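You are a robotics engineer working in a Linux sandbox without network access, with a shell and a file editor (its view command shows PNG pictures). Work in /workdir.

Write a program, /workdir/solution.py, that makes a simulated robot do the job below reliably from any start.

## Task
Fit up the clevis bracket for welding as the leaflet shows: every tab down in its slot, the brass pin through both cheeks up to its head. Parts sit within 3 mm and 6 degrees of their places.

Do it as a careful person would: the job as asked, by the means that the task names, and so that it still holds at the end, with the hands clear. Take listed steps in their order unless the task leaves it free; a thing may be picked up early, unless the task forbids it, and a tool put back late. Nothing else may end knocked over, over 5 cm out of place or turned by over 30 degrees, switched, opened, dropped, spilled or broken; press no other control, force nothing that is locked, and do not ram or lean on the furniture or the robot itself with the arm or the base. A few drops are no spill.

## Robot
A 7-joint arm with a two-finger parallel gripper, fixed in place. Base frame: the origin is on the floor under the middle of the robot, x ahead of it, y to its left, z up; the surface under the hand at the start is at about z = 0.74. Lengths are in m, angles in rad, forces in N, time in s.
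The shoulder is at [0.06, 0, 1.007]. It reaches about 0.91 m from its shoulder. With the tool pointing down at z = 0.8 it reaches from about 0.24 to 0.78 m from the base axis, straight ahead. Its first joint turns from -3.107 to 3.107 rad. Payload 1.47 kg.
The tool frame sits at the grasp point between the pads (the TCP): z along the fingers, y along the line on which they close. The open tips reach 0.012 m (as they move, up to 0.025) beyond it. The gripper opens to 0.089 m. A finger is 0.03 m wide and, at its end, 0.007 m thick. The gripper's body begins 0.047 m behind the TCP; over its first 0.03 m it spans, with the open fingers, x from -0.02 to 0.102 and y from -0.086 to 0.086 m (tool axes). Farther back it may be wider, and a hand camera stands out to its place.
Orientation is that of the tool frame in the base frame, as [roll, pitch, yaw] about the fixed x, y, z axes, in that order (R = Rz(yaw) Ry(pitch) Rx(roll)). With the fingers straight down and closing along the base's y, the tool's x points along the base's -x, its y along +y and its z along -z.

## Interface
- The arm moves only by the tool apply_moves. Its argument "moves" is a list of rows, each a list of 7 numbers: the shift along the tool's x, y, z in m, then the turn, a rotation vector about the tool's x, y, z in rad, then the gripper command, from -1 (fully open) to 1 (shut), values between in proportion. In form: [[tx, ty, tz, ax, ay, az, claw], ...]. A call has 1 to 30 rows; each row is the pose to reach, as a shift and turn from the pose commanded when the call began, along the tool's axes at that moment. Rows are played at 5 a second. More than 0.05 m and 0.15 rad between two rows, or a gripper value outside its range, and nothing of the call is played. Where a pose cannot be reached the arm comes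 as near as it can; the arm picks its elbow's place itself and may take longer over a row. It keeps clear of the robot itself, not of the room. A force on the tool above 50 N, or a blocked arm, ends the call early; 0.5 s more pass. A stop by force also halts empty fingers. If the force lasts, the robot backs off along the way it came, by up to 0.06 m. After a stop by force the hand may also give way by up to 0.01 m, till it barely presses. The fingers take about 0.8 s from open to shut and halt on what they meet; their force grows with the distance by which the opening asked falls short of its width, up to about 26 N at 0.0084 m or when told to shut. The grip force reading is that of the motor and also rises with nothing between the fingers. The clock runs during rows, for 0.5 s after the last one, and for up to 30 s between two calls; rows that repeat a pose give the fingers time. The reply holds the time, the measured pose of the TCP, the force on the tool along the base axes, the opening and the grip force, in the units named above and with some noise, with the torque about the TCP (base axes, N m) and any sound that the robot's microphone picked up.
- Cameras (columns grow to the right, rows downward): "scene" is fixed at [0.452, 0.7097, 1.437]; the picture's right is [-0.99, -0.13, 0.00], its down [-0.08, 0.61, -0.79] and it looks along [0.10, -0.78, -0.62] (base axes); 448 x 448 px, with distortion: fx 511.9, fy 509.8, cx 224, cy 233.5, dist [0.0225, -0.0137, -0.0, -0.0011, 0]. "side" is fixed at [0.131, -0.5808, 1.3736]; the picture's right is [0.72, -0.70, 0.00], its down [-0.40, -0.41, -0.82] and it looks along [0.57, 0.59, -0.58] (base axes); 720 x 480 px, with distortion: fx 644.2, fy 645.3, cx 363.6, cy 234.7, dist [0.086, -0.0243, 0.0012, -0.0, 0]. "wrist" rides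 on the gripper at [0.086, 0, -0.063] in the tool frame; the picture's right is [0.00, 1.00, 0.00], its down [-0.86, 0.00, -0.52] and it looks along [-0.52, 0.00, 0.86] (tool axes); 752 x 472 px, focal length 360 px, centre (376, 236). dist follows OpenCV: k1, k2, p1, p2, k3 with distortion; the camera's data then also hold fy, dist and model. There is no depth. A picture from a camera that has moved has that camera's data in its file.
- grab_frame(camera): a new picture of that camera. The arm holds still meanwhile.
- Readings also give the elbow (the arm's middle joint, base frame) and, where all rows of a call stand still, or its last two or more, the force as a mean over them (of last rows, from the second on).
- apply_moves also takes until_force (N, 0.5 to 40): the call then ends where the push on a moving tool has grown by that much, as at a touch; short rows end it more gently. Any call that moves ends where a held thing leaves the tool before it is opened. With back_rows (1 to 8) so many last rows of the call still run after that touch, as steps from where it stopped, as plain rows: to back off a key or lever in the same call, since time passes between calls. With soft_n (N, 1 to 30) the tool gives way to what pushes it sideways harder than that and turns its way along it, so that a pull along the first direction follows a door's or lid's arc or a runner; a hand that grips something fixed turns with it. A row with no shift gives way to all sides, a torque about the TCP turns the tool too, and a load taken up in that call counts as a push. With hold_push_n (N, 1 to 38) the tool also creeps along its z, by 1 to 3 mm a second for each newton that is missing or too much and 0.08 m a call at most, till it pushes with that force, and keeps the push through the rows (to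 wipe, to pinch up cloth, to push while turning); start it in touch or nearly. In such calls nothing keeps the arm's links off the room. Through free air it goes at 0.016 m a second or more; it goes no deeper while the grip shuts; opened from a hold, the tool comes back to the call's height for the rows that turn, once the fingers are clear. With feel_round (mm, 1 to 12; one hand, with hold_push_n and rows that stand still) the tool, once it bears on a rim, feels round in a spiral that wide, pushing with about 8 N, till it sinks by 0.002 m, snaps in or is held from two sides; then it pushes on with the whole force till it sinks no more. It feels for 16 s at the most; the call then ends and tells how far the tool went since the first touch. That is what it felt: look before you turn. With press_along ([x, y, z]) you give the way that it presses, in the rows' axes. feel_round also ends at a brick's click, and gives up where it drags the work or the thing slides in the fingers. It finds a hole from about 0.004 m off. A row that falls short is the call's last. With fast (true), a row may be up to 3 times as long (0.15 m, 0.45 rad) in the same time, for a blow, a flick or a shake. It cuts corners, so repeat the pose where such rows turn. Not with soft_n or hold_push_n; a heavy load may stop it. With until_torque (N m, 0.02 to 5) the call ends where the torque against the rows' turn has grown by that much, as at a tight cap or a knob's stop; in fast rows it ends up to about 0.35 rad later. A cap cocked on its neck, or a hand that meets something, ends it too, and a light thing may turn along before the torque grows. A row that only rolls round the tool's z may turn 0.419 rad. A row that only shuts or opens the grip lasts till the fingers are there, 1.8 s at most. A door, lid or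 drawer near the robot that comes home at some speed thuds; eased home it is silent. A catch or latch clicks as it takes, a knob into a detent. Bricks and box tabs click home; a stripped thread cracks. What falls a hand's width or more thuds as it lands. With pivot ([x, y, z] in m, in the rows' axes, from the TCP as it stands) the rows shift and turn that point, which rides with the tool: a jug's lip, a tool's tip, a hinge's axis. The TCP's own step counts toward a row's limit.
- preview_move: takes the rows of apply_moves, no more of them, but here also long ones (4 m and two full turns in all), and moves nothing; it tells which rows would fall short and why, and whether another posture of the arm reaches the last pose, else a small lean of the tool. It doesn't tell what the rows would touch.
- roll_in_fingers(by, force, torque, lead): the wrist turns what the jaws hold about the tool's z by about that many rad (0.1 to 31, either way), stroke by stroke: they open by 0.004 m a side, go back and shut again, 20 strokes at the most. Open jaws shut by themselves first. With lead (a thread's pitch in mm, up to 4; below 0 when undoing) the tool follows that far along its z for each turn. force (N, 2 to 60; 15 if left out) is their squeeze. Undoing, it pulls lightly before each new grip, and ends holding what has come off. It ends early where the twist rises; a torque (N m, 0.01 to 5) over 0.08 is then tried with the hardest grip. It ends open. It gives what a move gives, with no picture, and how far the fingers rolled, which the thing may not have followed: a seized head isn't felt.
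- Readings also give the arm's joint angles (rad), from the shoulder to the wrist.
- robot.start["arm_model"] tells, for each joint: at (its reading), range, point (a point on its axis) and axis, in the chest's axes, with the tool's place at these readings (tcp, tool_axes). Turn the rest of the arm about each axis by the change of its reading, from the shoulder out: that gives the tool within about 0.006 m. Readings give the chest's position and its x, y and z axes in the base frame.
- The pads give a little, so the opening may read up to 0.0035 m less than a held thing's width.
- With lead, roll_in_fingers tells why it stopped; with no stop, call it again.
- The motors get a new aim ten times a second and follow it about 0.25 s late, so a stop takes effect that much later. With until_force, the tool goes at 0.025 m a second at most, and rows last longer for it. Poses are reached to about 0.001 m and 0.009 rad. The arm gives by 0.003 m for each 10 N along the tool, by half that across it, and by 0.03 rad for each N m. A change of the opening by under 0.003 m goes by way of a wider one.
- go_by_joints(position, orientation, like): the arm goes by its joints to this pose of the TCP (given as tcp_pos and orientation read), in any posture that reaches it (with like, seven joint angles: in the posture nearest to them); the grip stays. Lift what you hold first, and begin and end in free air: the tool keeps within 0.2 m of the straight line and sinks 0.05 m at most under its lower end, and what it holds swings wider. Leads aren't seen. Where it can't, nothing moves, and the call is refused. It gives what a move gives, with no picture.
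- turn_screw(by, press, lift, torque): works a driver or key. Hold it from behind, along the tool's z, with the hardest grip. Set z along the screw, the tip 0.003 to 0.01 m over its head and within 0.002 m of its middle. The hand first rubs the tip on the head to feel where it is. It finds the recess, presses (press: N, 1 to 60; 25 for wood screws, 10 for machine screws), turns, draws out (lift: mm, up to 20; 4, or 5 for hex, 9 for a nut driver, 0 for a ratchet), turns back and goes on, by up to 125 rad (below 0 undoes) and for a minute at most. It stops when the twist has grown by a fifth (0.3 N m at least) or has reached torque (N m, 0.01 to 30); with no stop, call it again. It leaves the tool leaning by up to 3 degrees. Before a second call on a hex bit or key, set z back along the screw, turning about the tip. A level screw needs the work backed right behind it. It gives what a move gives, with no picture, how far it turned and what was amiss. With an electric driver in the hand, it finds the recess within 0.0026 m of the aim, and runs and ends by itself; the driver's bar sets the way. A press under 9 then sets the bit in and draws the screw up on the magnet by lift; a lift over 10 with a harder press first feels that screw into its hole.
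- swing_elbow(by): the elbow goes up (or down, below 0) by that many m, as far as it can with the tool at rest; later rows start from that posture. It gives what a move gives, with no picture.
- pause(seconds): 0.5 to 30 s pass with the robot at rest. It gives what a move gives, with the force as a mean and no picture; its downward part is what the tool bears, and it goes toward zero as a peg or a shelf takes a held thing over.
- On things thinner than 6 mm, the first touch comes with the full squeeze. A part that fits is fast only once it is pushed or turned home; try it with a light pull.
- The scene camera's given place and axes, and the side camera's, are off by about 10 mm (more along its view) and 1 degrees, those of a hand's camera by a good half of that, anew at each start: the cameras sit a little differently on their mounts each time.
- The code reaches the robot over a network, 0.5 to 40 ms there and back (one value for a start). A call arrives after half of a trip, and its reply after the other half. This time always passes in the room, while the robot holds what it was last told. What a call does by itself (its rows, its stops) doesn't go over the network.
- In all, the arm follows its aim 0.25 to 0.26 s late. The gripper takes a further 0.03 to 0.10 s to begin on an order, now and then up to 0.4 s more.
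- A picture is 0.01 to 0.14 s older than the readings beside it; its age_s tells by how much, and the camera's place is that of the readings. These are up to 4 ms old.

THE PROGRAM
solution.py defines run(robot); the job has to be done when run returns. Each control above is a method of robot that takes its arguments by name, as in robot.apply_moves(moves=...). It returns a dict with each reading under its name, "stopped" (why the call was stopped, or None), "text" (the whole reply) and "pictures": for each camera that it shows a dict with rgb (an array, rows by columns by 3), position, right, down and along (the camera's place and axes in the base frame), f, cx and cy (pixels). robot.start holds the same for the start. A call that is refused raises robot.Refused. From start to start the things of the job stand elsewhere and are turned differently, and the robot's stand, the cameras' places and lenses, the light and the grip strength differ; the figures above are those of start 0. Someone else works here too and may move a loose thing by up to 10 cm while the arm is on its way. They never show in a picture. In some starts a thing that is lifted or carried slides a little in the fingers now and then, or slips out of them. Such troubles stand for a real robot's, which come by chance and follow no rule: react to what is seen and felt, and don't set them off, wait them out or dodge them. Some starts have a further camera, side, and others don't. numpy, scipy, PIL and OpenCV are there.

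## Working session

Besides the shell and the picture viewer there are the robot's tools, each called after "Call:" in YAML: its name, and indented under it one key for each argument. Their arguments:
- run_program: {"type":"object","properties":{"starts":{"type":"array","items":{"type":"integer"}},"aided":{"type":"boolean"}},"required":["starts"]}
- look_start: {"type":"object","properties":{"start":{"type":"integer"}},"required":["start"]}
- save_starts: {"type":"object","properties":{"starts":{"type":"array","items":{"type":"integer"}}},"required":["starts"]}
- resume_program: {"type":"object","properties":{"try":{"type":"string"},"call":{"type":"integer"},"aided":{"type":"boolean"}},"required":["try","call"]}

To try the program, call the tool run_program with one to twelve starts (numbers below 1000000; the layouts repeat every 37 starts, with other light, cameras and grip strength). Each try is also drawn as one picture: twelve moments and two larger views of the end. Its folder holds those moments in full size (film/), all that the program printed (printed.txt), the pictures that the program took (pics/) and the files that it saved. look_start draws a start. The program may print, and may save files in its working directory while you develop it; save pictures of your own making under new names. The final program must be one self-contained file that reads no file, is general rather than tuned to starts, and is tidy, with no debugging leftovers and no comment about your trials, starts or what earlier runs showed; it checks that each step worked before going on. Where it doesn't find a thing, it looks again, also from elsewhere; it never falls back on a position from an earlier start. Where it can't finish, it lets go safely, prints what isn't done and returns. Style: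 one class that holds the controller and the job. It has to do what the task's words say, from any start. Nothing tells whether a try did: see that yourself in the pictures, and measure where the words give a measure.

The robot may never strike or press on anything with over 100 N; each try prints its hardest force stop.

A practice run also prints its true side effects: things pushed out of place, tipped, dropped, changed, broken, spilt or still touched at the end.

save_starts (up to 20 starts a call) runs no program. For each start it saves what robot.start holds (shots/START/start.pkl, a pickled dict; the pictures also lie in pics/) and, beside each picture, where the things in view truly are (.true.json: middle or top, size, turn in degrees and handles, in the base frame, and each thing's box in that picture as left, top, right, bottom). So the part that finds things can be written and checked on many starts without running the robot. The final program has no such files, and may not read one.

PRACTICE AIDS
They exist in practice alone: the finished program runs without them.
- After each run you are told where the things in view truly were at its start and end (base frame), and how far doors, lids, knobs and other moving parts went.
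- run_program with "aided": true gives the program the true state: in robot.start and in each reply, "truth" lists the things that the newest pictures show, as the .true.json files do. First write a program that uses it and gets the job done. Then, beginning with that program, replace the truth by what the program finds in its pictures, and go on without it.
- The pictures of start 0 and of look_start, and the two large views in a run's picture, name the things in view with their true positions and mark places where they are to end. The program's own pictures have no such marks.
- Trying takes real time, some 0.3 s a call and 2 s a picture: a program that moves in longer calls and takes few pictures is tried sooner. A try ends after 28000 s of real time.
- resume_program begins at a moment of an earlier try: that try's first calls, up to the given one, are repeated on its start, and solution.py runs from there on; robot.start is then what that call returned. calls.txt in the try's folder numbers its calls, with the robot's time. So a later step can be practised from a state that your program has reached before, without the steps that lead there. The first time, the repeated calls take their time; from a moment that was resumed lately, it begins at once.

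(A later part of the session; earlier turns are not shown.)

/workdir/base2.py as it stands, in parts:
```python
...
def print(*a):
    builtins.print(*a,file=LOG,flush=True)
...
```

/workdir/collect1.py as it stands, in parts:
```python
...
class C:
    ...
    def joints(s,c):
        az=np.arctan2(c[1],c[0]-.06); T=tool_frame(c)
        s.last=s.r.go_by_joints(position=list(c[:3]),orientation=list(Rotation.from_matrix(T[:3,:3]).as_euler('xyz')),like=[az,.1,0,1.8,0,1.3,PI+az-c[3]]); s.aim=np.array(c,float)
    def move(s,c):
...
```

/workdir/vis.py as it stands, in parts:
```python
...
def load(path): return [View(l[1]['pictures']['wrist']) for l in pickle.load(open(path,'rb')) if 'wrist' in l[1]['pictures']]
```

View /workdir/v/a.png

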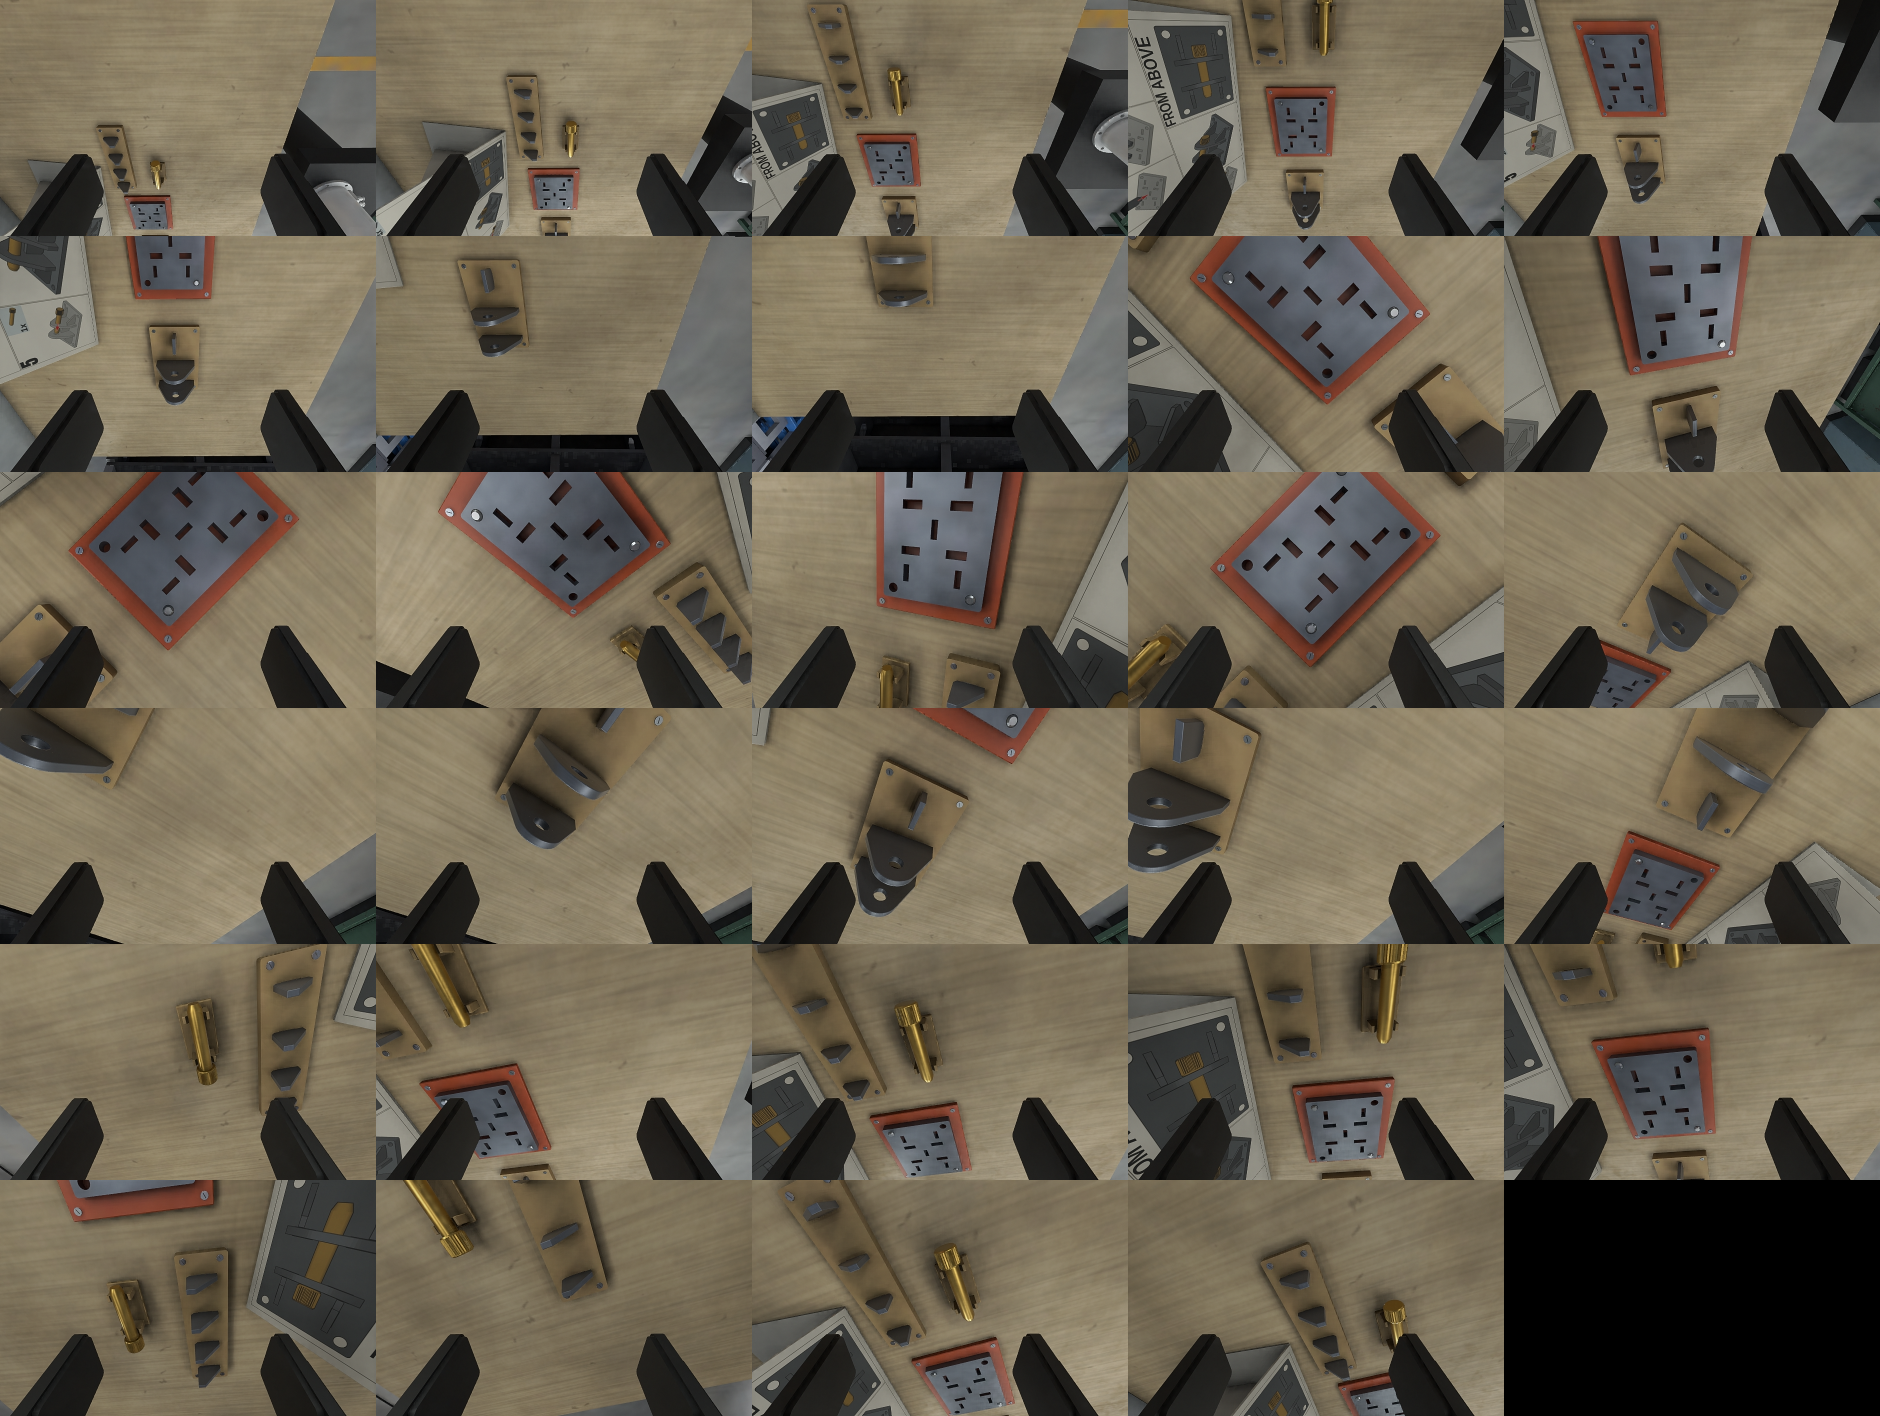

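```bash
cd /workdir && cat > src/a_geometry.py <<'EOF'
"""Fits up the clevis bracket: the web, both cheeks, four gussets, then the pin.

Everything is found with the wrist camera, by matching the edges of the drawn parts to its pictures.
Poses are 4 x 4 matrices in the robot's base frame. Lengths are in metres, those of drawings in mm.
"""
from itertools import product
from types import SimpleNamespace as Record

import cv2
import numpy as np
from numpy.linalg import inv, norm
from scipy.ndimage import map_coordinates
from scipy.optimize import least_squares
from scipy.spatial import ConvexHull, cKDTree
from scipy.spatial.transform import Rotation

MM = 0.001
X, Y, Z = np.eye(3)


# Geometry

def frame(turn=(0, 0, 0), at=(0, 0, 0)):
    """The pose, or the poses, of these rotation vectors and positions."""
    turn, at = np.broadcast_arrays(np.asarray(turn, float), np.asarray(at, float))
    pose = np.zeros(at.shape[:-1] + (4, 4))
    pose[..., :3, :3] = Rotation.from_rotvec(turn.reshape(-1, 3).copy()).as_matrix().reshape(at.shape + (3,))
    pose[..., :3, 3] = at
    pose[..., 3, 3] = 1
    return pose


def apply(pose, points):
    return points @ np.swapaxes(pose[..., :3, :3], -1, -2) + pose[..., None, :3, 3]


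def unit(vectors):
    return vectors / np.maximum(norm(vectors, axis=-1, keepdims=True), 1e-12)


def arc(x, y, radius, start, end, count):
    return [(x + radius * np.cos(a), y + radius * np.sin(a)) for a in np.radians(np.linspace(start, end, count))]


def box(*spans):
    return np.array(list(product(*spans)), float)


def planes(points):
    """The faces of the convex body round the points, as rows of normal and offset."""
    return np.unique(ConvexHull(points).equations.round(7), axis=0)


def outside(points, faces):
    """How far the points are outside a convex body, at least."""
    return (points @ faces[:, :3].T + faces[:, 3]).max(-1)


def edges(rings, marks, spacing):
    """Samples of the edges of a body lofted through rings, and of the loops marked on its end faces."""
    along, across = np.roll(rings, -1, 1) - rings, np.diff(rings, axis=0)
    sides = unit(np.cross(along[:-1] + along[1:], across))
    cap = np.broadcast_to(unit(across.sum((0, 1))), rings[:1].shape)
    faces = np.concatenate([-cap, sides, cap])
    groups = [(rings, along, faces[:-1], faces[1:]), (rings[:-1], across, sides, np.roll(sides, 1, 1))]
    for loop, side in marks:
        normal = np.broadcast_to(side * cap[0, 0], loop.shape)
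        groups.append((loop, np.roll(loop, -1, 0) - loop, normal, normal))
    start, span, left, right = (np.concatenate([g[k].reshape(-1, 3) for g in groups]) for k in range(4))
    count = np.maximum(1, np.round(norm(span, axis=1) / spacing)).astype(int)
    share = np.concatenate([(np.arange(n) + 0.5) / n for n in count])[:, None]
    start, step, span, left, right = (np.repeat(a, count, 0) for a in (start, span / count[:, None], span, left, right))
    bend = (left * right).sum(1)
    crease = np.where(bend > 0.9999, 1.0, np.where(bend < 0.8, 0.5, 0.0))
    keep = norm(step, axis=1) > 0.2 * spacing
    fields = dict(at=start + share * span, step=step, left=left, right=right, crease=crease)
    return Record(**{name: value[keep].astype(np.float32) for name, value in fields.items()})


def solid(name, rings, marks=(), inner=(), colour="steel", **more):
    corners = rings.reshape(-1, 3)
    return Record(name=name, coarse=edges(rings, marks, 9 * MM), fine=edges(rings, marks, 2.5 * MM),
                  corners=corners[ConvexHull(corners).vertices], faces=planes(corners), inner=inner,
                  colour=colour, radius=norm(corners, axis=1).max(), **more)


# The drawings

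def plate(name, outline, thick, middle, inner, tip, holes=()):
    """A tabbed plate. Its x runs along the slot, y through the plate and z up, from its centre of mass."""
    def spatial(loop, y):
        return np.insert(np.subtract(loop, middle), 1, y, axis=1) * MM

    rings = np.array([spatial(outline, thick / 2), spatial(outline, -thick / 2)])
    marks = [(spatial(hole, -side * thick / 2), side) for hole in holes for side in (-1, 1)]
    return solid(name, rings, marks, spatial(inner, 0), thick=thick * MM, foot=spatial([(0, 0)], 0)[0], tip=tip * MM)


def pin(profile, middle):
    """The pin. Its x runs from the head to the point, from its centre of mass."""
    circle = np.array(arc(0, 0, 1, 10, 350, 18))
    rings = np.array([np.insert(radius * circle, 0, x - middle, axis=1) for x, radius in profile]) * MM
    inner = np.outer(np.linspace(5, 85, 9) - middle, X) * MM
    return solid("pin", rings, (), inner, "brass", thick=2 * profile[0][1] * MM, foot=rings[-1].mean(0))


def base_plate(slots):
    """The slotted plate, from the middle of its top."""
    outline = sum((arc(x * 50, y * 70, 5, a, a + 90, 4)
                   for x, y, a in ((1, 1, 0), (-1, 1, 90), (-1, -1, 180), (1, -1, 270))), [])
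    rings = np.array([np.insert(outline, 2, z, axis=1) for z in (-10, 0)]) * MM
    rims = [np.array([(x - a, y - b, 0), (x + a, y - b, 0), (x + a, y + b, 0), (x - a, y + b, 0)]) * MM
            for x, y, a, b in slots]
    return solid("base plate", rings, [(rim, 1) for rim in rims], box((-40, 0, 40), (-35, 10, 35), (0,)) * MM)


TAB = 9 * MM
WEB = plate("web", [(-8.75, 0), (8.75, 0), (8.75, 9), (13.5, 9), (17.5, 13), (17.5, 41), (-17.5, 41), (-17.5, 13),
                    (-13.5, 9), (-8.75, 9)],
            6, (0, 23), box((-12, 0, 12), (17, 36)), tip=21)
CHEEK = plate("cheek", [(-42, 9), (-33.75, 9), (-33.75, 0), (-14.25, 0), (-14.25, 9), (14.25, 9), (14.25, 0),
                        (33.75, 0), (33.75, 9), (42, 9), (42, 31), *arc(0, 59, 24, 28, 152, 9), (-42, 31)],
              8, (0, 35.5), [*box((-35, 0, 35), (16, 30)), (-17, 52), (17, 52), (0, 76)], tip=51,
              holes=[arc(0, 59, 8.5, 0, 330, 12)])
GUSSET = plate("gusset", [(-8.75, 0), (8.75, 0), (8.75, 9), (16.5, 9), (16.5, 17), (-10.5, 43), (-19.5, 43),
                          (-19.5, 13), (-15.5, 9), (-8.75, 9)],
               6, (-4.5, 20), [(-14, 17), (-14, 27), (-14, 38), (-2, 15), (-3, 27), (10, 15)], tip=22)
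PIN = pin([(0, 12), (20, 12), (20, 8), (87, 8), (96, 4)], 38)
BASE = base_plate([(0, 0, 3.1, 9.1)] + [(x * 24, y * 22, 10.1, 4.1) for x, y in box((-1, 1), (-1, 1))]
                  + [(x * 28, y * 45.5, 3.1, 9.1) for x, y in box((-1, 1), (-1, 1))])
EOF
cat > src/b_vision.py <<'EOF'


# Seeing

DIRECTIONS = 12


def log_colours(rgb):
    return np.log(cv2.GaussianBlur(rgb.astype(np.float32), (0, 0), 1.0) + 6)


def colour_maps(rgb, wood):
    """How much each pixel looks like steel, brass and the red jig, judged against the bench top's wood."""
    red, green, blue = np.moveaxis(log_colours(rgb) - wood, -1, 0)
    maps = dict(steel=(blue - red - 0.10) / 0.12, brass=(green - blue - 0.15) / 0.2, jig=(red - green - 0.3) / 0.15)
    maps["brass"] = np.minimum(maps["brass"], 1 - maps["jig"])
    return {name: np.uint8(255 * np.clip(value, 0, 1)) for name, value in maps.items()}


def edge_points(rgb, near):
    """The edge points of a picture within the mask near, to a fraction of a pixel, and their normals' angles."""
    smooth = cv2.GaussianBlur(rgb.astype(np.float32), (0, 0), 0.9)
    gx, gy = (cv2.Scharr(smooth, cv2.CV_32F, *way) / 32 for way in ((1, 0), (0, 1)))
    a, b, c = (gx * gx - gy * gy).mean(2), 2 * (gx * gy).mean(2), (gx * gx + gy * gy).mean(2)
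    strength = np.sqrt((c + np.hypot(a, b)) / 2)
    row, column = np.nonzero(near & (strength > 2.0 * np.median(strength)))
    angle = np.arctan2(b[row, column], a[row, column]) / 2
    pixel, normal = np.c_[column, row], np.c_[np.cos(angle), np.sin(angle)]
    before, here, after = (map_coordinates(strength, (pixel + k * normal).T[::-1], order=1, mode="nearest")
                           for k in (-1, 0, 1))
    peak = (here >= before) & (here > after)
    shift = (before - after)[peak] / (2 * (before - 2 * here + after)[peak])
    return pixel[peak] + shift[:, None] * normal[peak], angle[peak]


def signature(pixels, angles):
    return np.c_[pixels, 2.5 * np.cos(2 * angles), 2.5 * np.sin(2 * angles)]


def project(view, points):
    local = apply(inv(view.camera), points)
    return view.focal * local[..., :2] / np.maximum(local[..., 2:], 0.01) + view.centre


def lookup(image, column, row):
    """The image's values at these pixels. Those outside of it take the value of its border."""
    height, width = image.shape[-2:]
    return image[np.clip(row + 0.5, 0, height - 1).astype(int), np.clip(column + 0.5, 0, width - 1).astype(int)]


def outline(view, shape, samples, poses):
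    """Column, row, normal's angle and visible length of a shape's edge samples in a view, for each pose."""
    local = (inv(view.camera) @ poses).astype(np.float32)
    turn, shift = local[:, :3, :3], local[:, :3, 3:]
    at = (turn.reshape(-1, 3) @ samples.at.T).reshape(len(poses), 3, -1) + shift
    step = (turn.reshape(-1, 3) @ samples.step.T).reshape(at.shape)
    eye = -(turn * shift).sum(1)
    left, right = (eye @ side.T > (side * samples.at).sum(1) for side in (samples.left, samples.right))
    weight = (left ^ right) + (left & right) * samples.crease
    if shape in (WEB, CHEEK, GUSSET):
        weight[np.ix_(poses[:, 2, 2] > 0.95, samples.at[:, 2] < shape.foot[2] + 0.9 * TAB)] = 0
    depth = np.maximum(at[:, 2], 0.01)
    x, y = at[:, 0] / depth, at[:, 1] / depth
    dx, dy = step[:, 0] - x * step[:, 2], step[:, 1] - y * step[:, 2]
    return (view.focal * x + float(view.centre[0]), view.focal * y + float(view.centre[1]), np.arctan2(dx, -dy),
            weight * np.sqrt(dx * dx + dy * dy))


def hidden(points, eye, bodies):
    """Which points lie behind one of the convex bodies, each given by its faces."""
    covered = np.zeros(len(points), bool)
    for faces in bodies:
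        height = faces[:, :3] @ eye + faces[:, 3]
        slope = (points - eye) @ faces[:, :3].T
        crossing = -height / np.where(np.abs(slope) < 1e-9, 1e-9, slope)
        enter = np.where(slope < 0, crossing, 0).max(1)
        covered |= enter < np.where(slope >= 0, crossing, np.inf).min(1).clip(max=0.99)
    return covered


def body(thing):
    return thing.shape.faces @ inv(thing.pose)


def visible(view, shape, pose, others):
    """Which fine edge samples of a shape the view shows, with their pixels, normals' angles and lengths."""
    column, row, angle, length = (a[0] for a in outline(view, shape, shape.fine, pose[None]))
    shown = np.flatnonzero((length > 0) & (lookup(view.free, column, row) > 0))
    shown = shown[~hidden(apply(pose, shape.fine.at[shown]), view.camera[:3, 3], [body(o) for o in others])]
    return shown, np.c_[column, row][shown], angle[shown], length[shown]


def match(view, shape, pose, others, reach):
    """Pairs a shape's visible edge samples with the picture's edge points that are within reach pixels."""
    shown, pixels, angles, lengths = visible(view, shape, pose, others)
    gap, nearest = view.tree.query(signature(pixels, angles))
    normals = np.c_[np.cos(angles), np.sin(angles)]
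    near = gap < reach
    return Record(at=shape.fine.at[shown][near], target=view.points[nearest[near]], normal=normals[near],
                  weight=np.sqrt(lengths[near] / (2.5 * MM)), found=lengths[near].sum(), shown=lengths.sum())


def misfit(view, pose, pairs):
    return ((project(view, apply(pose, pairs.at)) - pairs.target) * pairs.normal).sum(1) * pairs.weight


def support(views, shape, pose, others):
    """The share of a shape's visible edges that the pictures bear out."""
    pairs = [match(view, shape, pose, others, 1.5) for view in views]
    return sum(p.found for p in pairs) / max(sum(p.shown for p in pairs), shape.radius * len(views))


def refine(views, shape, pose, others, doubt=(0.1, 0.1, 0.1, 0.004, 0.004, 0.004)):
    """The pose near the given one that fits best. doubt is how far it may be off, in its own turns and shifts."""
    change, doubt = np.zeros(6), np.asarray(doubt)
    for reach in (4, 3, 2.5, 2, 1.5, 1.5):
        trials = change + np.r_[np.zeros((1, 6)), 0.01 * np.eye(6)]
        poses = pose @ frame(*np.split(trials * doubt, 2, axis=1))
        errors = []
        for view in views:
            pairs = match(view, shape, poses[0], others, reach)
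            errors.append(((project(view, apply(poses, pairs.at)) - pairs.target) * pairs.normal).sum(-1) * pairs.weight)
        errors = np.concatenate(errors, axis=1)
        slope = (errors[1:] - errors[0]) / 0.01
        trust = 1 / (1 + (errors[0] / (0.25 * reach)) ** 2)
        change -= np.linalg.solve(slope * trust @ slope.T + np.eye(6), slope * trust @ errors[0] + change)
    return pose @ frame(*np.split(change * doubt, 2))


def edge_distances(view, others):
    """For each direction and pixel, the distance to an edge point that no known thing explains, in quarter pixels."""
    fresh = np.ones(len(view.points), bool)
    for other in others:
        _, pixels, angles, _ = visible(view, other.shape, other.pose, [o for o in others if o is not other])
        if len(pixels):
            nearest = cKDTree(signature(pixels, angles)).query(view.tree.data, distance_upper_bound=8)[1]
            near = np.flatnonzero(nearest < len(pixels))
            across = np.c_[np.cos(angles), np.sin(angles)][nearest[near]]
            aside = np.abs(((view.points[near] - pixels[nearest[near]]) * across).sum(1))
            fresh[near[(aside < 1.5) & (np.cos(2 * (view.angles[near] - angles[nearest[near]])) > 0.6)]] = False
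    maps = []
    for direction in np.arange(DIRECTIONS) * np.pi / DIRECTIONS:
        column, row = np.round(view.points[fresh & (np.cos(2 * (view.angles - direction)) > 0.8)]).astype(int).T
        blank = np.ones(view.free.shape, np.uint8)
        blank[row.clip(0, len(blank) - 1), column.clip(0, blank.shape[1] - 1)] = 0
        distance = np.minimum(4 * cv2.distanceTransform(blank, cv2.DIST_L2, 3).clip(max=100), 254)
        maps.append(np.where(view.free, distance, 255).astype(np.uint8))
    return np.stack(maps)


def tinted(views, shape, points):
    """For each row of points, how well the views bear out the shape's colour there: from -1 to 1 for each view."""
    total = 0
    for view in views:
        column, row = np.moveaxis(project(view, points), -1, 0)
        tint = lookup(view.colours[shape.colour], column, row) / 127.5 - 1
        total = total + (tint * lookup(view.free, column, row)).mean(-1)
    return total


def merit(views, distances, shape, poses, blur):
    """How well each pose agrees with the views' edges, taken to be blur metres wide, and with their colours."""
    scores = []
    for batch in np.array_split(poses, len(poses) // 500 + 1):
        score = 0.4 * np.minimum(tinted(views, shape, apply(batch, shape.inner)), 0.7 * len(views))
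        for view, maps in zip(views, distances):
            column, row, angle, length = outline(view, shape, shape.coarse, batch)
            width = max(0.9, blur * view.focal / np.median(norm(batch[:, :3, 3] - view.camera[:3, 3], axis=1)))
            worth = np.append(np.exp(-0.5 * (np.arange(255) / 4 / width) ** 2) - 0.35, 0).astype(np.float32)
            direction = (angle * (DIRECTIONS / np.pi) + (DIRECTIONS + 0.5)).astype(np.int32) % DIRECTIONS
            row = np.clip(row, 0, maps.shape[1] - 1) + (direction * maps.shape[1]).astype(np.float32)
            score += (worth[lookup(maps.reshape(-1, maps.shape[2]), column, row)] * length).sum(1) / (6 * shape.radius)
        scores.append(score)
    return np.concatenate(scores)


def search(views, shape, seeds, others, random, count=4):
    """The best fitting poses that the seeds lead to, distinct from each other."""
    distances = [edge_distances(view, others) for view in views]
    poses = seeds[np.argsort(-merit(views, distances, shape, seeds, 2.5 * MM))]
    for keep, blur in ((600, 2.5), (400, 2), (250, 2), (150, 1.5), (100, 1.2), (60, 1), (40, 0.8), (30, 0.6)):
        poses = poses[:keep]
        steps = random.normal(size=(len(poses), 16, 6)) * blur * MM * random.uniform(0.3, 1, (len(poses), 16, 1))
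        steps[:, 0] = 0
        tried = poses[:, None] @ frame(steps[..., :3] * 1.5 / shape.radius, steps[..., 3:])
        scores = merit(views, distances, shape, tried.reshape(-1, 4, 4), blur * MM).reshape(len(poses), -1)
        poses = tried[np.arange(len(poses)), scores.argmax(1)][np.argsort(-scores.max(1))]
    best = []
    for pose in poses:
        if len(best) < count and all(apart(shape, pose, other) > 3 * MM for other in best):
            best.append(pose)
    return best


def apart(shape, one, other):
    """How far the corners of a shape in one pose are outside the same shape in the other pose."""
    return outside(apply(inv(other) @ one, shape.corners), shape.faces).max()
EOF
cat > t_common.py <<'EOF'
import pickle,time,sys
exec(open('/workdir/src/a_geometry.py').read()); exec(open('/workdir/src/b_vision.py').read())
def mkview(pic,wood,mount=np.eye(4)):
    cam=np.eye(4); cam[:3,:3]=Rotation.from_matrix(np.array([pic['right'],pic['down'],pic['along']]).T).as_matrix(); cam[:3,3]=pic['position']
    colours=colour_maps(pic['rgb'],wood)
    near=cv2.dilate(np.maximum(colours['steel'],colours['brass']),np.ones((7,7),np.uint8))>127
    p,a=edge_points(pic['rgb'],near)
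    free=np.zeros(pic['rgb'].shape[:2],np.uint8); free[2:-2,2:-2]=1
    return Record(rgb=pic['rgb'],raw=cam,camera=cam@mount,focal=float(pic['f']),centre=np.array([pic['cx'],pic['cy']])-.5,colours=colours,points=p,angles=a,tree=cKDTree(signature(p,a)),free=free)
def draw(view,things,scale=2,edges_too=False):
    im=cv2.resize(view.rgb[...,::-1],None,fx=scale,fy=scale,interpolation=cv2.INTER_CUBIC)
    im=(255*(im/255.)**.75).astype(np.uint8)
    if edges_too:
        for p in view.points: im[int((p[1]+.5)*scale)%len(im),int((p[0]+.5)*scale)%im.shape[1]]=(255,255,0)
    for t in things:
        sh,px,an,le=visible(view,t.shape,t.pose,[o for o in things if o is not t])
        for p in px: cv2.circle(im,(int((p[0]+.5)*scale),int((p[1]+.5)*scale)),1 if scale>2 else 0,(0,255,0),-1)
    return im
EOF
cat > t1.py <<'EOF'
from t_common import *
out=[]
for s in (0,1,3,7,17,18,39,50):
    L=pickle.load(open(f'runs/012_start{s}/log.pkl','rb'))
    P=[l[1]['pictures']['wrist'] for l in L]
    W=[np.median(log_colours(p['rgb'][:260:3,200:550:3]).reshape(-1,3),0) for p in P[:8]]
    W=np.array([w-w.mean() for w in W]); print(s,W[:,[0]].T.round(2),np.median(W,0).round(2))
    wood=np.median(W,0)
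    t=time.time(); v=mkview(P[22],wood); print(time.time()-t,len(v.points))
    im=np.dstack([v.colours[k] for k in ('steel','brass','jig')])
    for p in v.points: im[int(p[1]+.5)%472,int(p[0]+.5)%752]=255
    out.append(np.hstack([v.rgb[:,130:600,::-1],im[:,130:600]]))
cv2.imwrite('v/a.png',np.vstack([np.hstack(out[i:i+2]) for i in range(0,8,2)]))
EOF
python3 t1.py
```

```text
0 [[0.26 0.26 0.27 0.26 0.26 0.26 0.26 0.26]] [ 0.26  0.02 -0.28]
0.16172266006469727 8070
1 [[0.22 0.22 0.22 0.22 0.22 0.22 0.22 0.22]] [ 0.22  0.03 -0.25]
0.12012696266174316 5805
3 [[0.08 0.08 0.08 0.09 0.08 0.08 0.09 0.08]] [ 0.08  0.01 -0.09]
0.10074877738952637 7976
7 [[0.13 0.13 0.13 0.14 0.13 0.14 0.14 0.13]] [ 0.13  0.04 -0.18]
0.09642243385314941 8940
17 [[0.18 0.18 0.18 0.18 0.18 0.18 0.19 0.18]] [ 0.18  0.02 -0.2 ]
0.09693050384521484 8362
18 [[0.17 0.18 0.18 0.18 0.18 0.18 0.17 0.17]] [ 0.18  0.05 -0.22]
0.09478235244750977 7553
39 [[0.14 0.14 0.15 0.16 0.15 0.15 0.15 0.15]] [ 0.15  0.04 -0.18]
0.1163492202758789 8980
50 [[0.14 0.14 0.14 0.14 0.14 0.14 0.14 0.14]] [ 0.14  0.02 -0.15]
0.09788703918457031 6622
```

View /workdir/v/a.png

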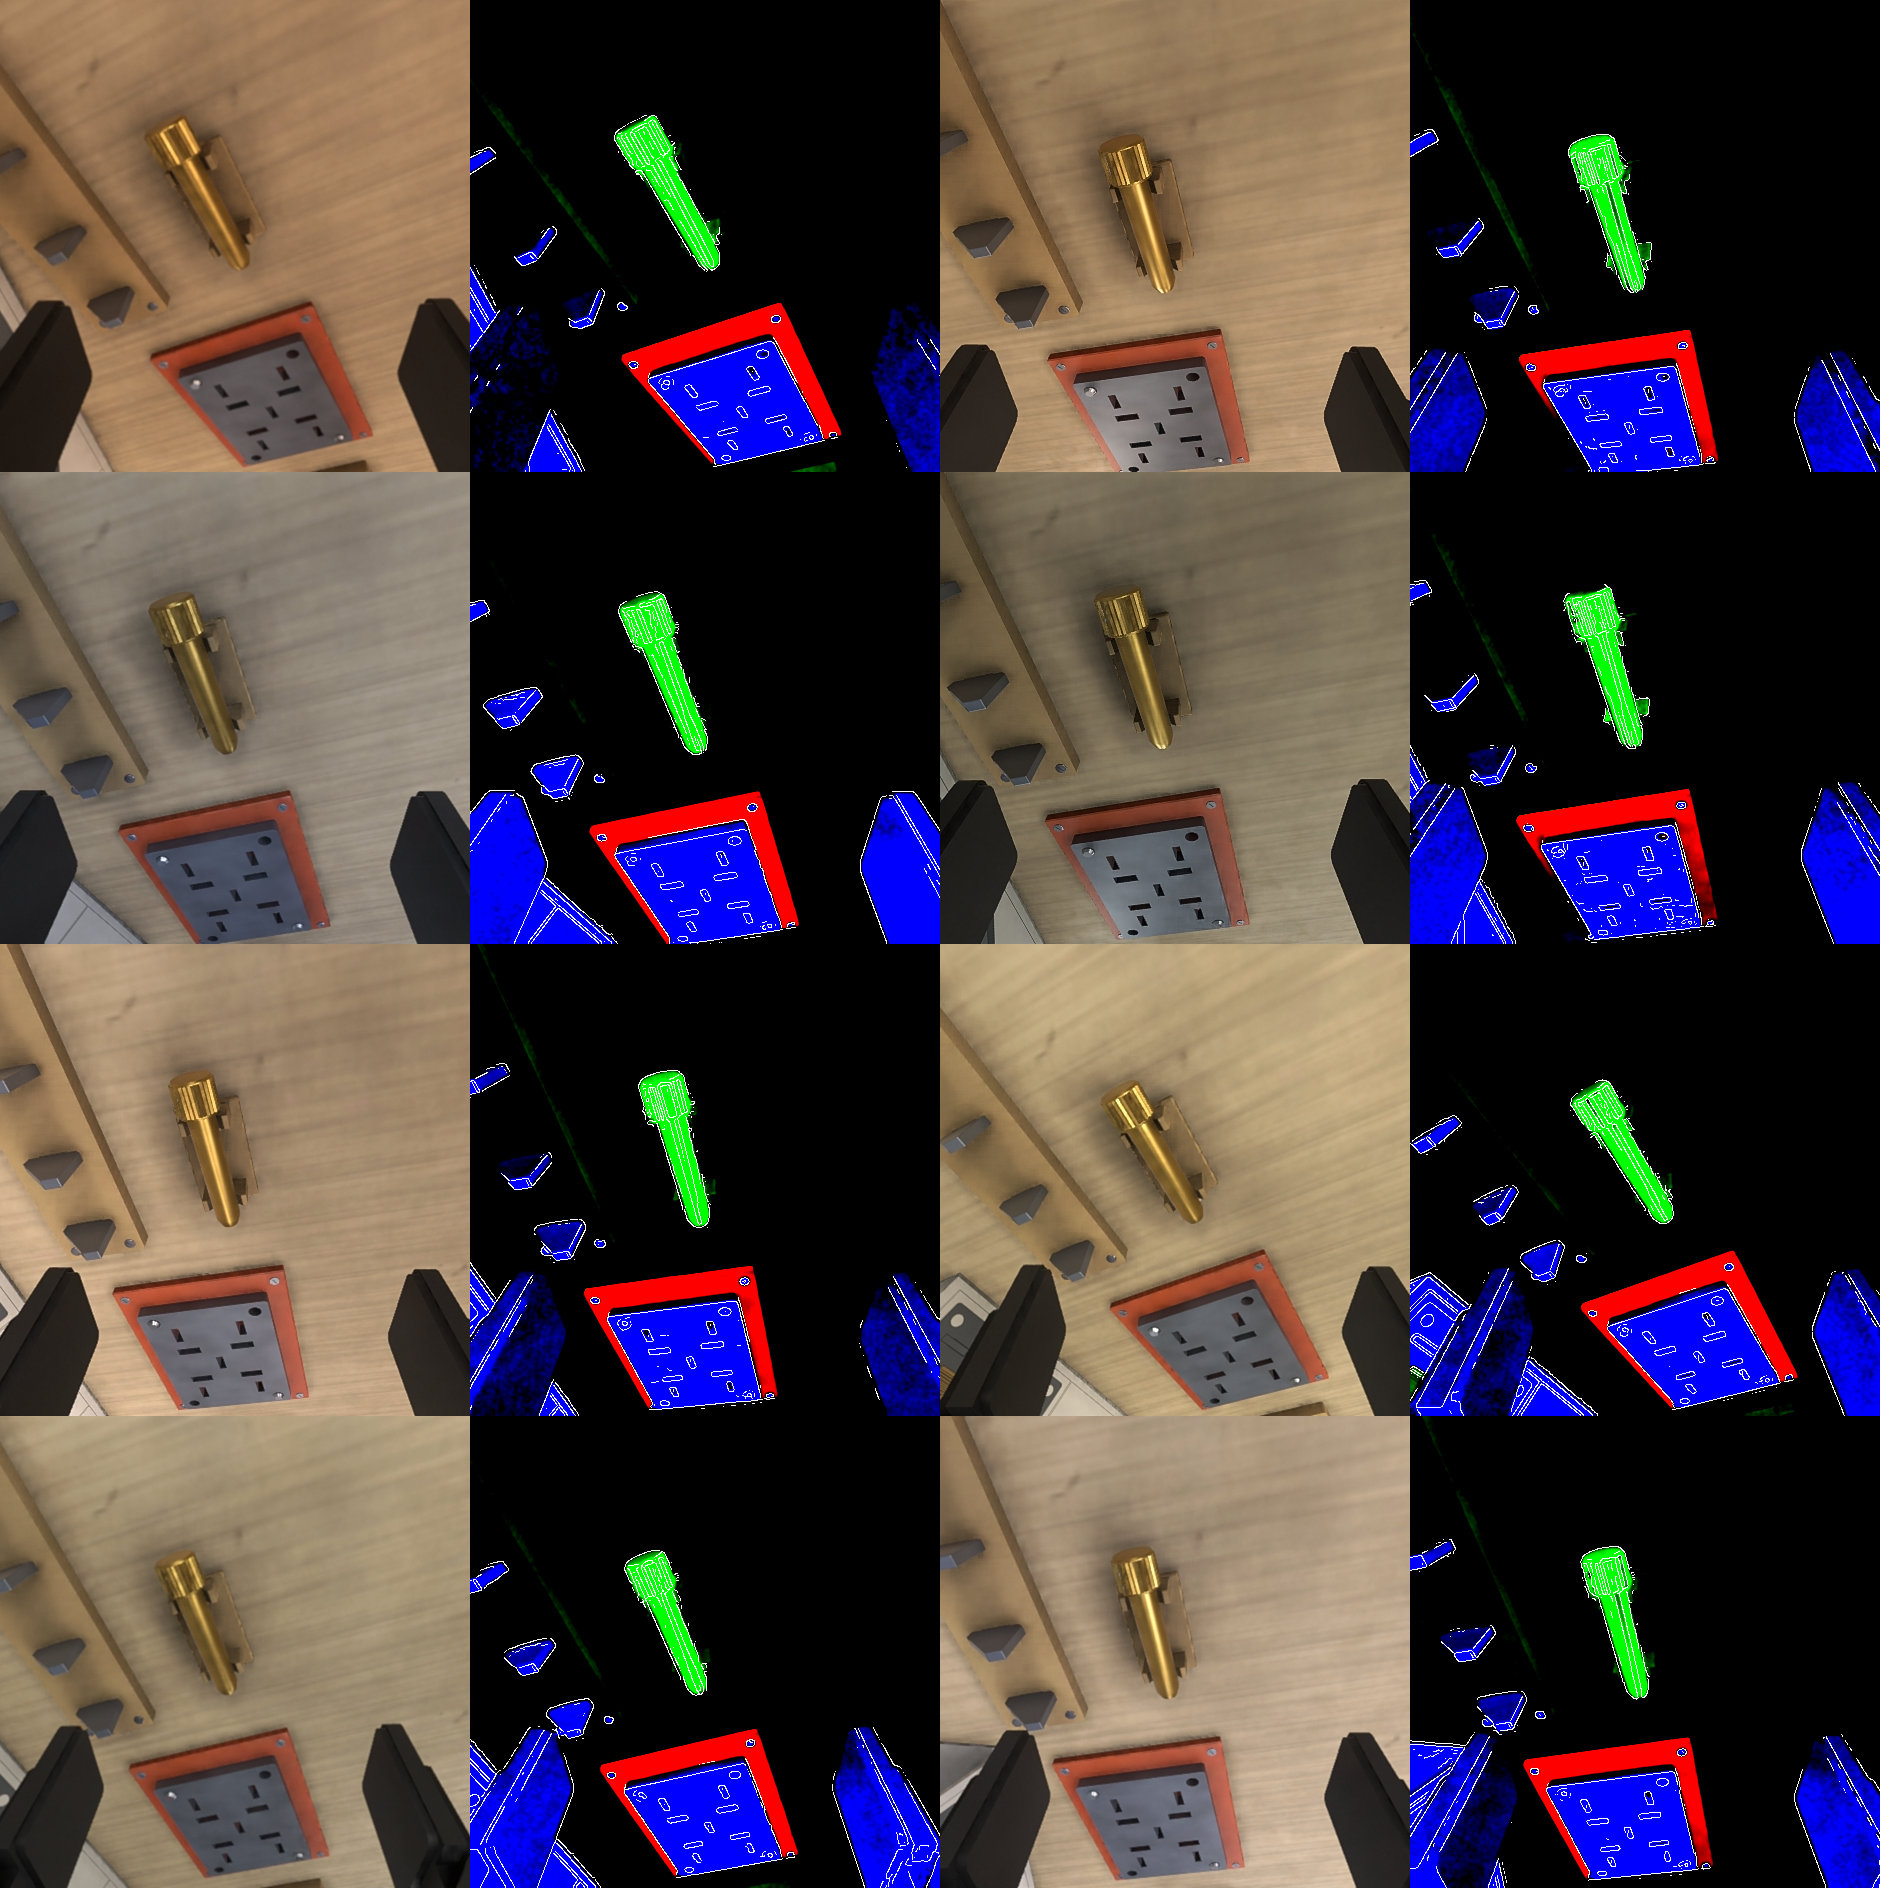

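```bash
cd /workdir && python3 - <<'EOF'
s=open('src/b_vision.py').read()
old=s[s.index('def colour_maps'):s.index('def edge_points')]
new='''def colour_maps(rgb, wood):
    """How much each pixel looks like steel, brass and the red jig, judged against the bench top's wood."""
    colours = log_colours(rgb) - wood
    red, green, blue = np.moveaxis(colours, -1, 0)
    wooden = np.ptp(colours[::4, ::4], axis=2) < 0.06
    dark = np.median(green[::4, ::4][wooden] if wooden.mean() > 0.03 else green) - green
    jig = (red - green - 0.25) / 0.15
    maps = dict(steel=(blue - red + 0.3 * np.clip(dark - 0.2, 0, 0.8) - 0.07) / 0.1,
                brass=np.minimum((green - blue - 0.2) / 0.2, 1 - jig), jig=jig)
    return {name: np.uint8(255 * np.clip(value, 0, 1)) for name, value in maps.items()}


'''
s=s.replace(old,new)
s+='''

def find_jigs(views, level):
    """The poses of the red rectangles that lie on the bench, the largest first."""
    cell = 3 * MM
    x, y = np.mgrid[0.2:1.0:cell, -0.7:0.7:cell]
    red, seen = np.zeros(x.shape), np.zeros(x.shape)
    for view in views:
        column, row = np.moveaxis(project(view, np.dstack([x, y, np.full(x.shape, level)])), -1, 0)
        free = lookup(view.free, column, row)
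        red += free * (lookup(view.colours["jig"], column, row) > 127)
        seen += free
    mask = cv2.morphologyEx(np.uint8(red > 0.3 * seen), cv2.MORPH_CLOSE, np.ones((3, 3), np.uint8))
    hulls = [cv2.convexHull(c) for c in cv2.findContours(mask, cv2.RETR_EXTERNAL, cv2.CHAIN_APPROX_SIMPLE)[0]]
    for hull in sorted(hulls, key=cv2.contourArea, reverse=True):
        if 0.01 < cv2.contourArea(hull) * cell ** 2 < 0.04:
            corners = cv2.boxPoints(cv2.minAreaRect(hull))[:, ::-1] * cell + (x[0, 0], y[0, 0])
            long_side = max(np.diff(corners[:3], axis=0), key=norm)
            yield frame(Z * np.arctan(-long_side[0] / (long_side[1] or 1e-9)), [*corners.mean(0), level])


def calibrate(views, rough, random):
    """The camera's true place on its mount and the base plate's pose, from views of the bare plate."""
    def unpack(numbers):
        mount = frame(numbers[:3], numbers[3:6])
        for view in views:
            view.camera = view.nominal @ mount
        return mount, rough @ frame(Z * numbers[6], numbers[7:])

    def solve(numbers, errors, scale):
        return least_squares(lambda n: np.concatenate([*errors(unpack(n)[1]), n[:6] / 0.05]), numbers,
                             loss="soft_l1", f_scale=scale, x_scale=MM).x

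    numbers = np.zeros(10)
    unpack(numbers)
    sightings = []
    for view in views:
        seeds = rough @ frame(Z * random.normal(0, 0.04, (6000, 1)), random.normal(0, 0.012, (6000, 3)))
        pose = refine([view], BASE, search([view], BASE, seeds, [], random)[0], [])
        if support([view], BASE, pose, []) > 0.5:
            sightings.append((view, project(view, apply(pose, BASE.inner))))
    if len(sightings) < 4:
        return None
    numbers = solve(numbers, lambda base: [(project(v, apply(base, BASE.inner)) - at).ravel() for v, at in sightings], 1)
    for reach in (3, 2, 1.5):
        pairs = [match(view, BASE, unpack(numbers)[1], [], reach) for view in views]
        numbers = solve(numbers, lambda base: [misfit(v, base, p) for v, p in zip(views, pairs)], 0.2)
    mount, base = unpack(numbers)
    return (mount, base) if support(views, BASE, base, []) > 0.5 else None
'''
open('src/b_vision.py','w').write(s)
s=open('t_common.py').read()
s=s.replace("raw=cam","nominal=cam").replace("""near=cv2.dilate(np.maximum(colours['steel'],colours['brass']),np.ones((7,7),np.uint8))>127""",
"""near=(cv2.dilate(np.maximum(colours['steel'],colours['brass']),np.ones((7,7),np.uint8))>127)&(cv2.erode(colours['brass'],np.ones((5,5),np.uint8))<127)""")
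s+='''
def loadrun(path):
    L=pickle.load(open(path+'/log.pkl','rb')); P=[l[1]['pictures']['wrist'] for l in L]
    wood=np.median(np.concatenate([log_colours(p['rgb'][:260:3,200:550:3]).reshape(-1,3) for p in P[:8]]),0)
    return L,[mkview(p,wood) for p in P]
def show(T): return (T[:3,3]*1000).round(2),np.degrees(Rotation.from_matrix(T[:3,:3]).as_euler('ZYX')).round(2)
'''
open('t_common.py','w').write(s)
EOF
cat > t2.py <<'EOF'
from t_common import *
rng=np.random.default_rng(0); res={}
for s in (0,1,3,7,17,18,39,50):
    L,V=loadrun(f'runs/012_start{s}')
    t=time.time(); J=list(find_jigs(V[:8],.748)); print(s,[show(j) for j in J],round(time.time()-t,2))
    rough=J[0]@frame(at=Z*.01)
    t=time.time(); m,b=calibrate(V[8:14],rough,rng); print('   mount',*show(m),'base',*show(b),round(time.time()-t,2),support(V[8:14],BASE,b,[]))
    print('   rms',[round(misfit(v,b,match(v,BASE,b,[],1.5)).std(),2) for v in V[8:14]])
    res[s]=(m,b)
    if s==7: cv2.imwrite('v/a.png',draw(V[11],[Record(shape=BASE,pose=b)],4,True)[:1400,500:2400])
pickle.dump(res,open('cal12.pkl','wb'))
EOF
python3 t2.py
```

```text
0 [(array([578., -10., 748.]), array([0., 0., 0.]))] 0.17
   mount [-0.53  6.6   9.64] [ 0.45  0.39 -0.07] base [5.7439e+02 6.4000e-01 7.5739e+02] [-0.19  0.    0.  ] 4.91 0.99689645
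   rms [np.float64(0.23), np.float64(0.24), np.float64(0.22), np.float64(0.2), np.float64(0.23), np.float64(0.27)]
1 [(array([630.5, 102.5, 748. ]), array([0., 0., 0.]))] 0.16
   mount [ 3.9  -4.85  9.68] [-0.41  0.11 -0.09] base [624.22 100.2  757.66] [0.11 0.   0.  ] 4.56 0.99567294
   rms [np.float64(0.25), np.float64(0.14), np.float64(0.27), np.float64(0.19), np.float64(0.28), np.float64(0.26)]
3 [(array([680. ,  45.5, 748. ]), array([0., 0., 0.]))] 0.17
   mount [ 3.95  2.25 11.87] [ 0.02 -0.23 -0.09] base [674.78  50.26 757.32] [-0.11  0.    0.  ] 5.09 0.99331045
   rms [np.float64(0.21), np.float64(0.17), np.float64(0.19), np.float64(0.23), np.float64(0.24), np.float64(0.2)]
7 [(array([629.,  89., 748.]), array([0., 0., 0.]))] 0.2
   mount [ 3.01  4.66 12.72] [ 0.5   0.11 -0.28] base [624.09 100.02 756.87] [-0.41  0.    0.  ] 4.75 0.99087375
   rms [np.float64(0.25), np.float64(0.29), np.float64(0.24), np.float64(0.18), np.float64(0.31), np.float64(0.24)]
17 [(array([674.,  92., 748.]), array([0., 0., 0.]))] 0.16
   mount [ 1.3  -2.12  4.19] [ 0.01 -0.34 -0.67] base [675.32 100.39 757.35] [-0.23  0.    0.  ] 4.88 0.99524796
   rms [np.float64(0.28), np.float64(0.15), np.float64(0.27), np.float64(0.17), np.float64(0.17), np.float64(0.24)]
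18 [(array([617., -55., 748.]), array([0., 0., 0.]))] 0.16
   mount [-5.65 -2.3  -1.56] [-0.23 -0.16 -0.48] base [624.84 -51.12 757.21] [0.04 0.   0.  ] 4.64 0.99524504
   rms [np.float64(0.19), np.float64(0.43), np.float64(0.22), np.float64(0.18), np.float64(0.29), np.float64(0.14)]
39 [(array([630.5,  41. , 748. ]), array([0., 0., 0.]))] 0.1
   mount [ 3.49 -0.53 -9.5 ] [-0.01  0.56 -0.46] base [624.75  49.32 757.33] [0.23 0.   0.  ] 3.43 0.99858
   rms [np.float64(0.29), np.float64(0.18), np.float64(0.23), np.float64(0.24), np.float64(0.29), np.float64(0.22)]
50 [(array([672.5,  90.5, 748. ]), array([0., 0., 0.]))] 0.09
   mount [-1.39 -0.65 -2.32] [-0.54  0.26 -0.35] base [675.4   99.09 757.17] [0.15 0.   0.  ] 3.46 0.9971629
   rms [np.float64(0.18), np.float64(0.18), np.float64(0.19), np.float64(0.18), np.float64(0.23), np.float64(0.25)]
```

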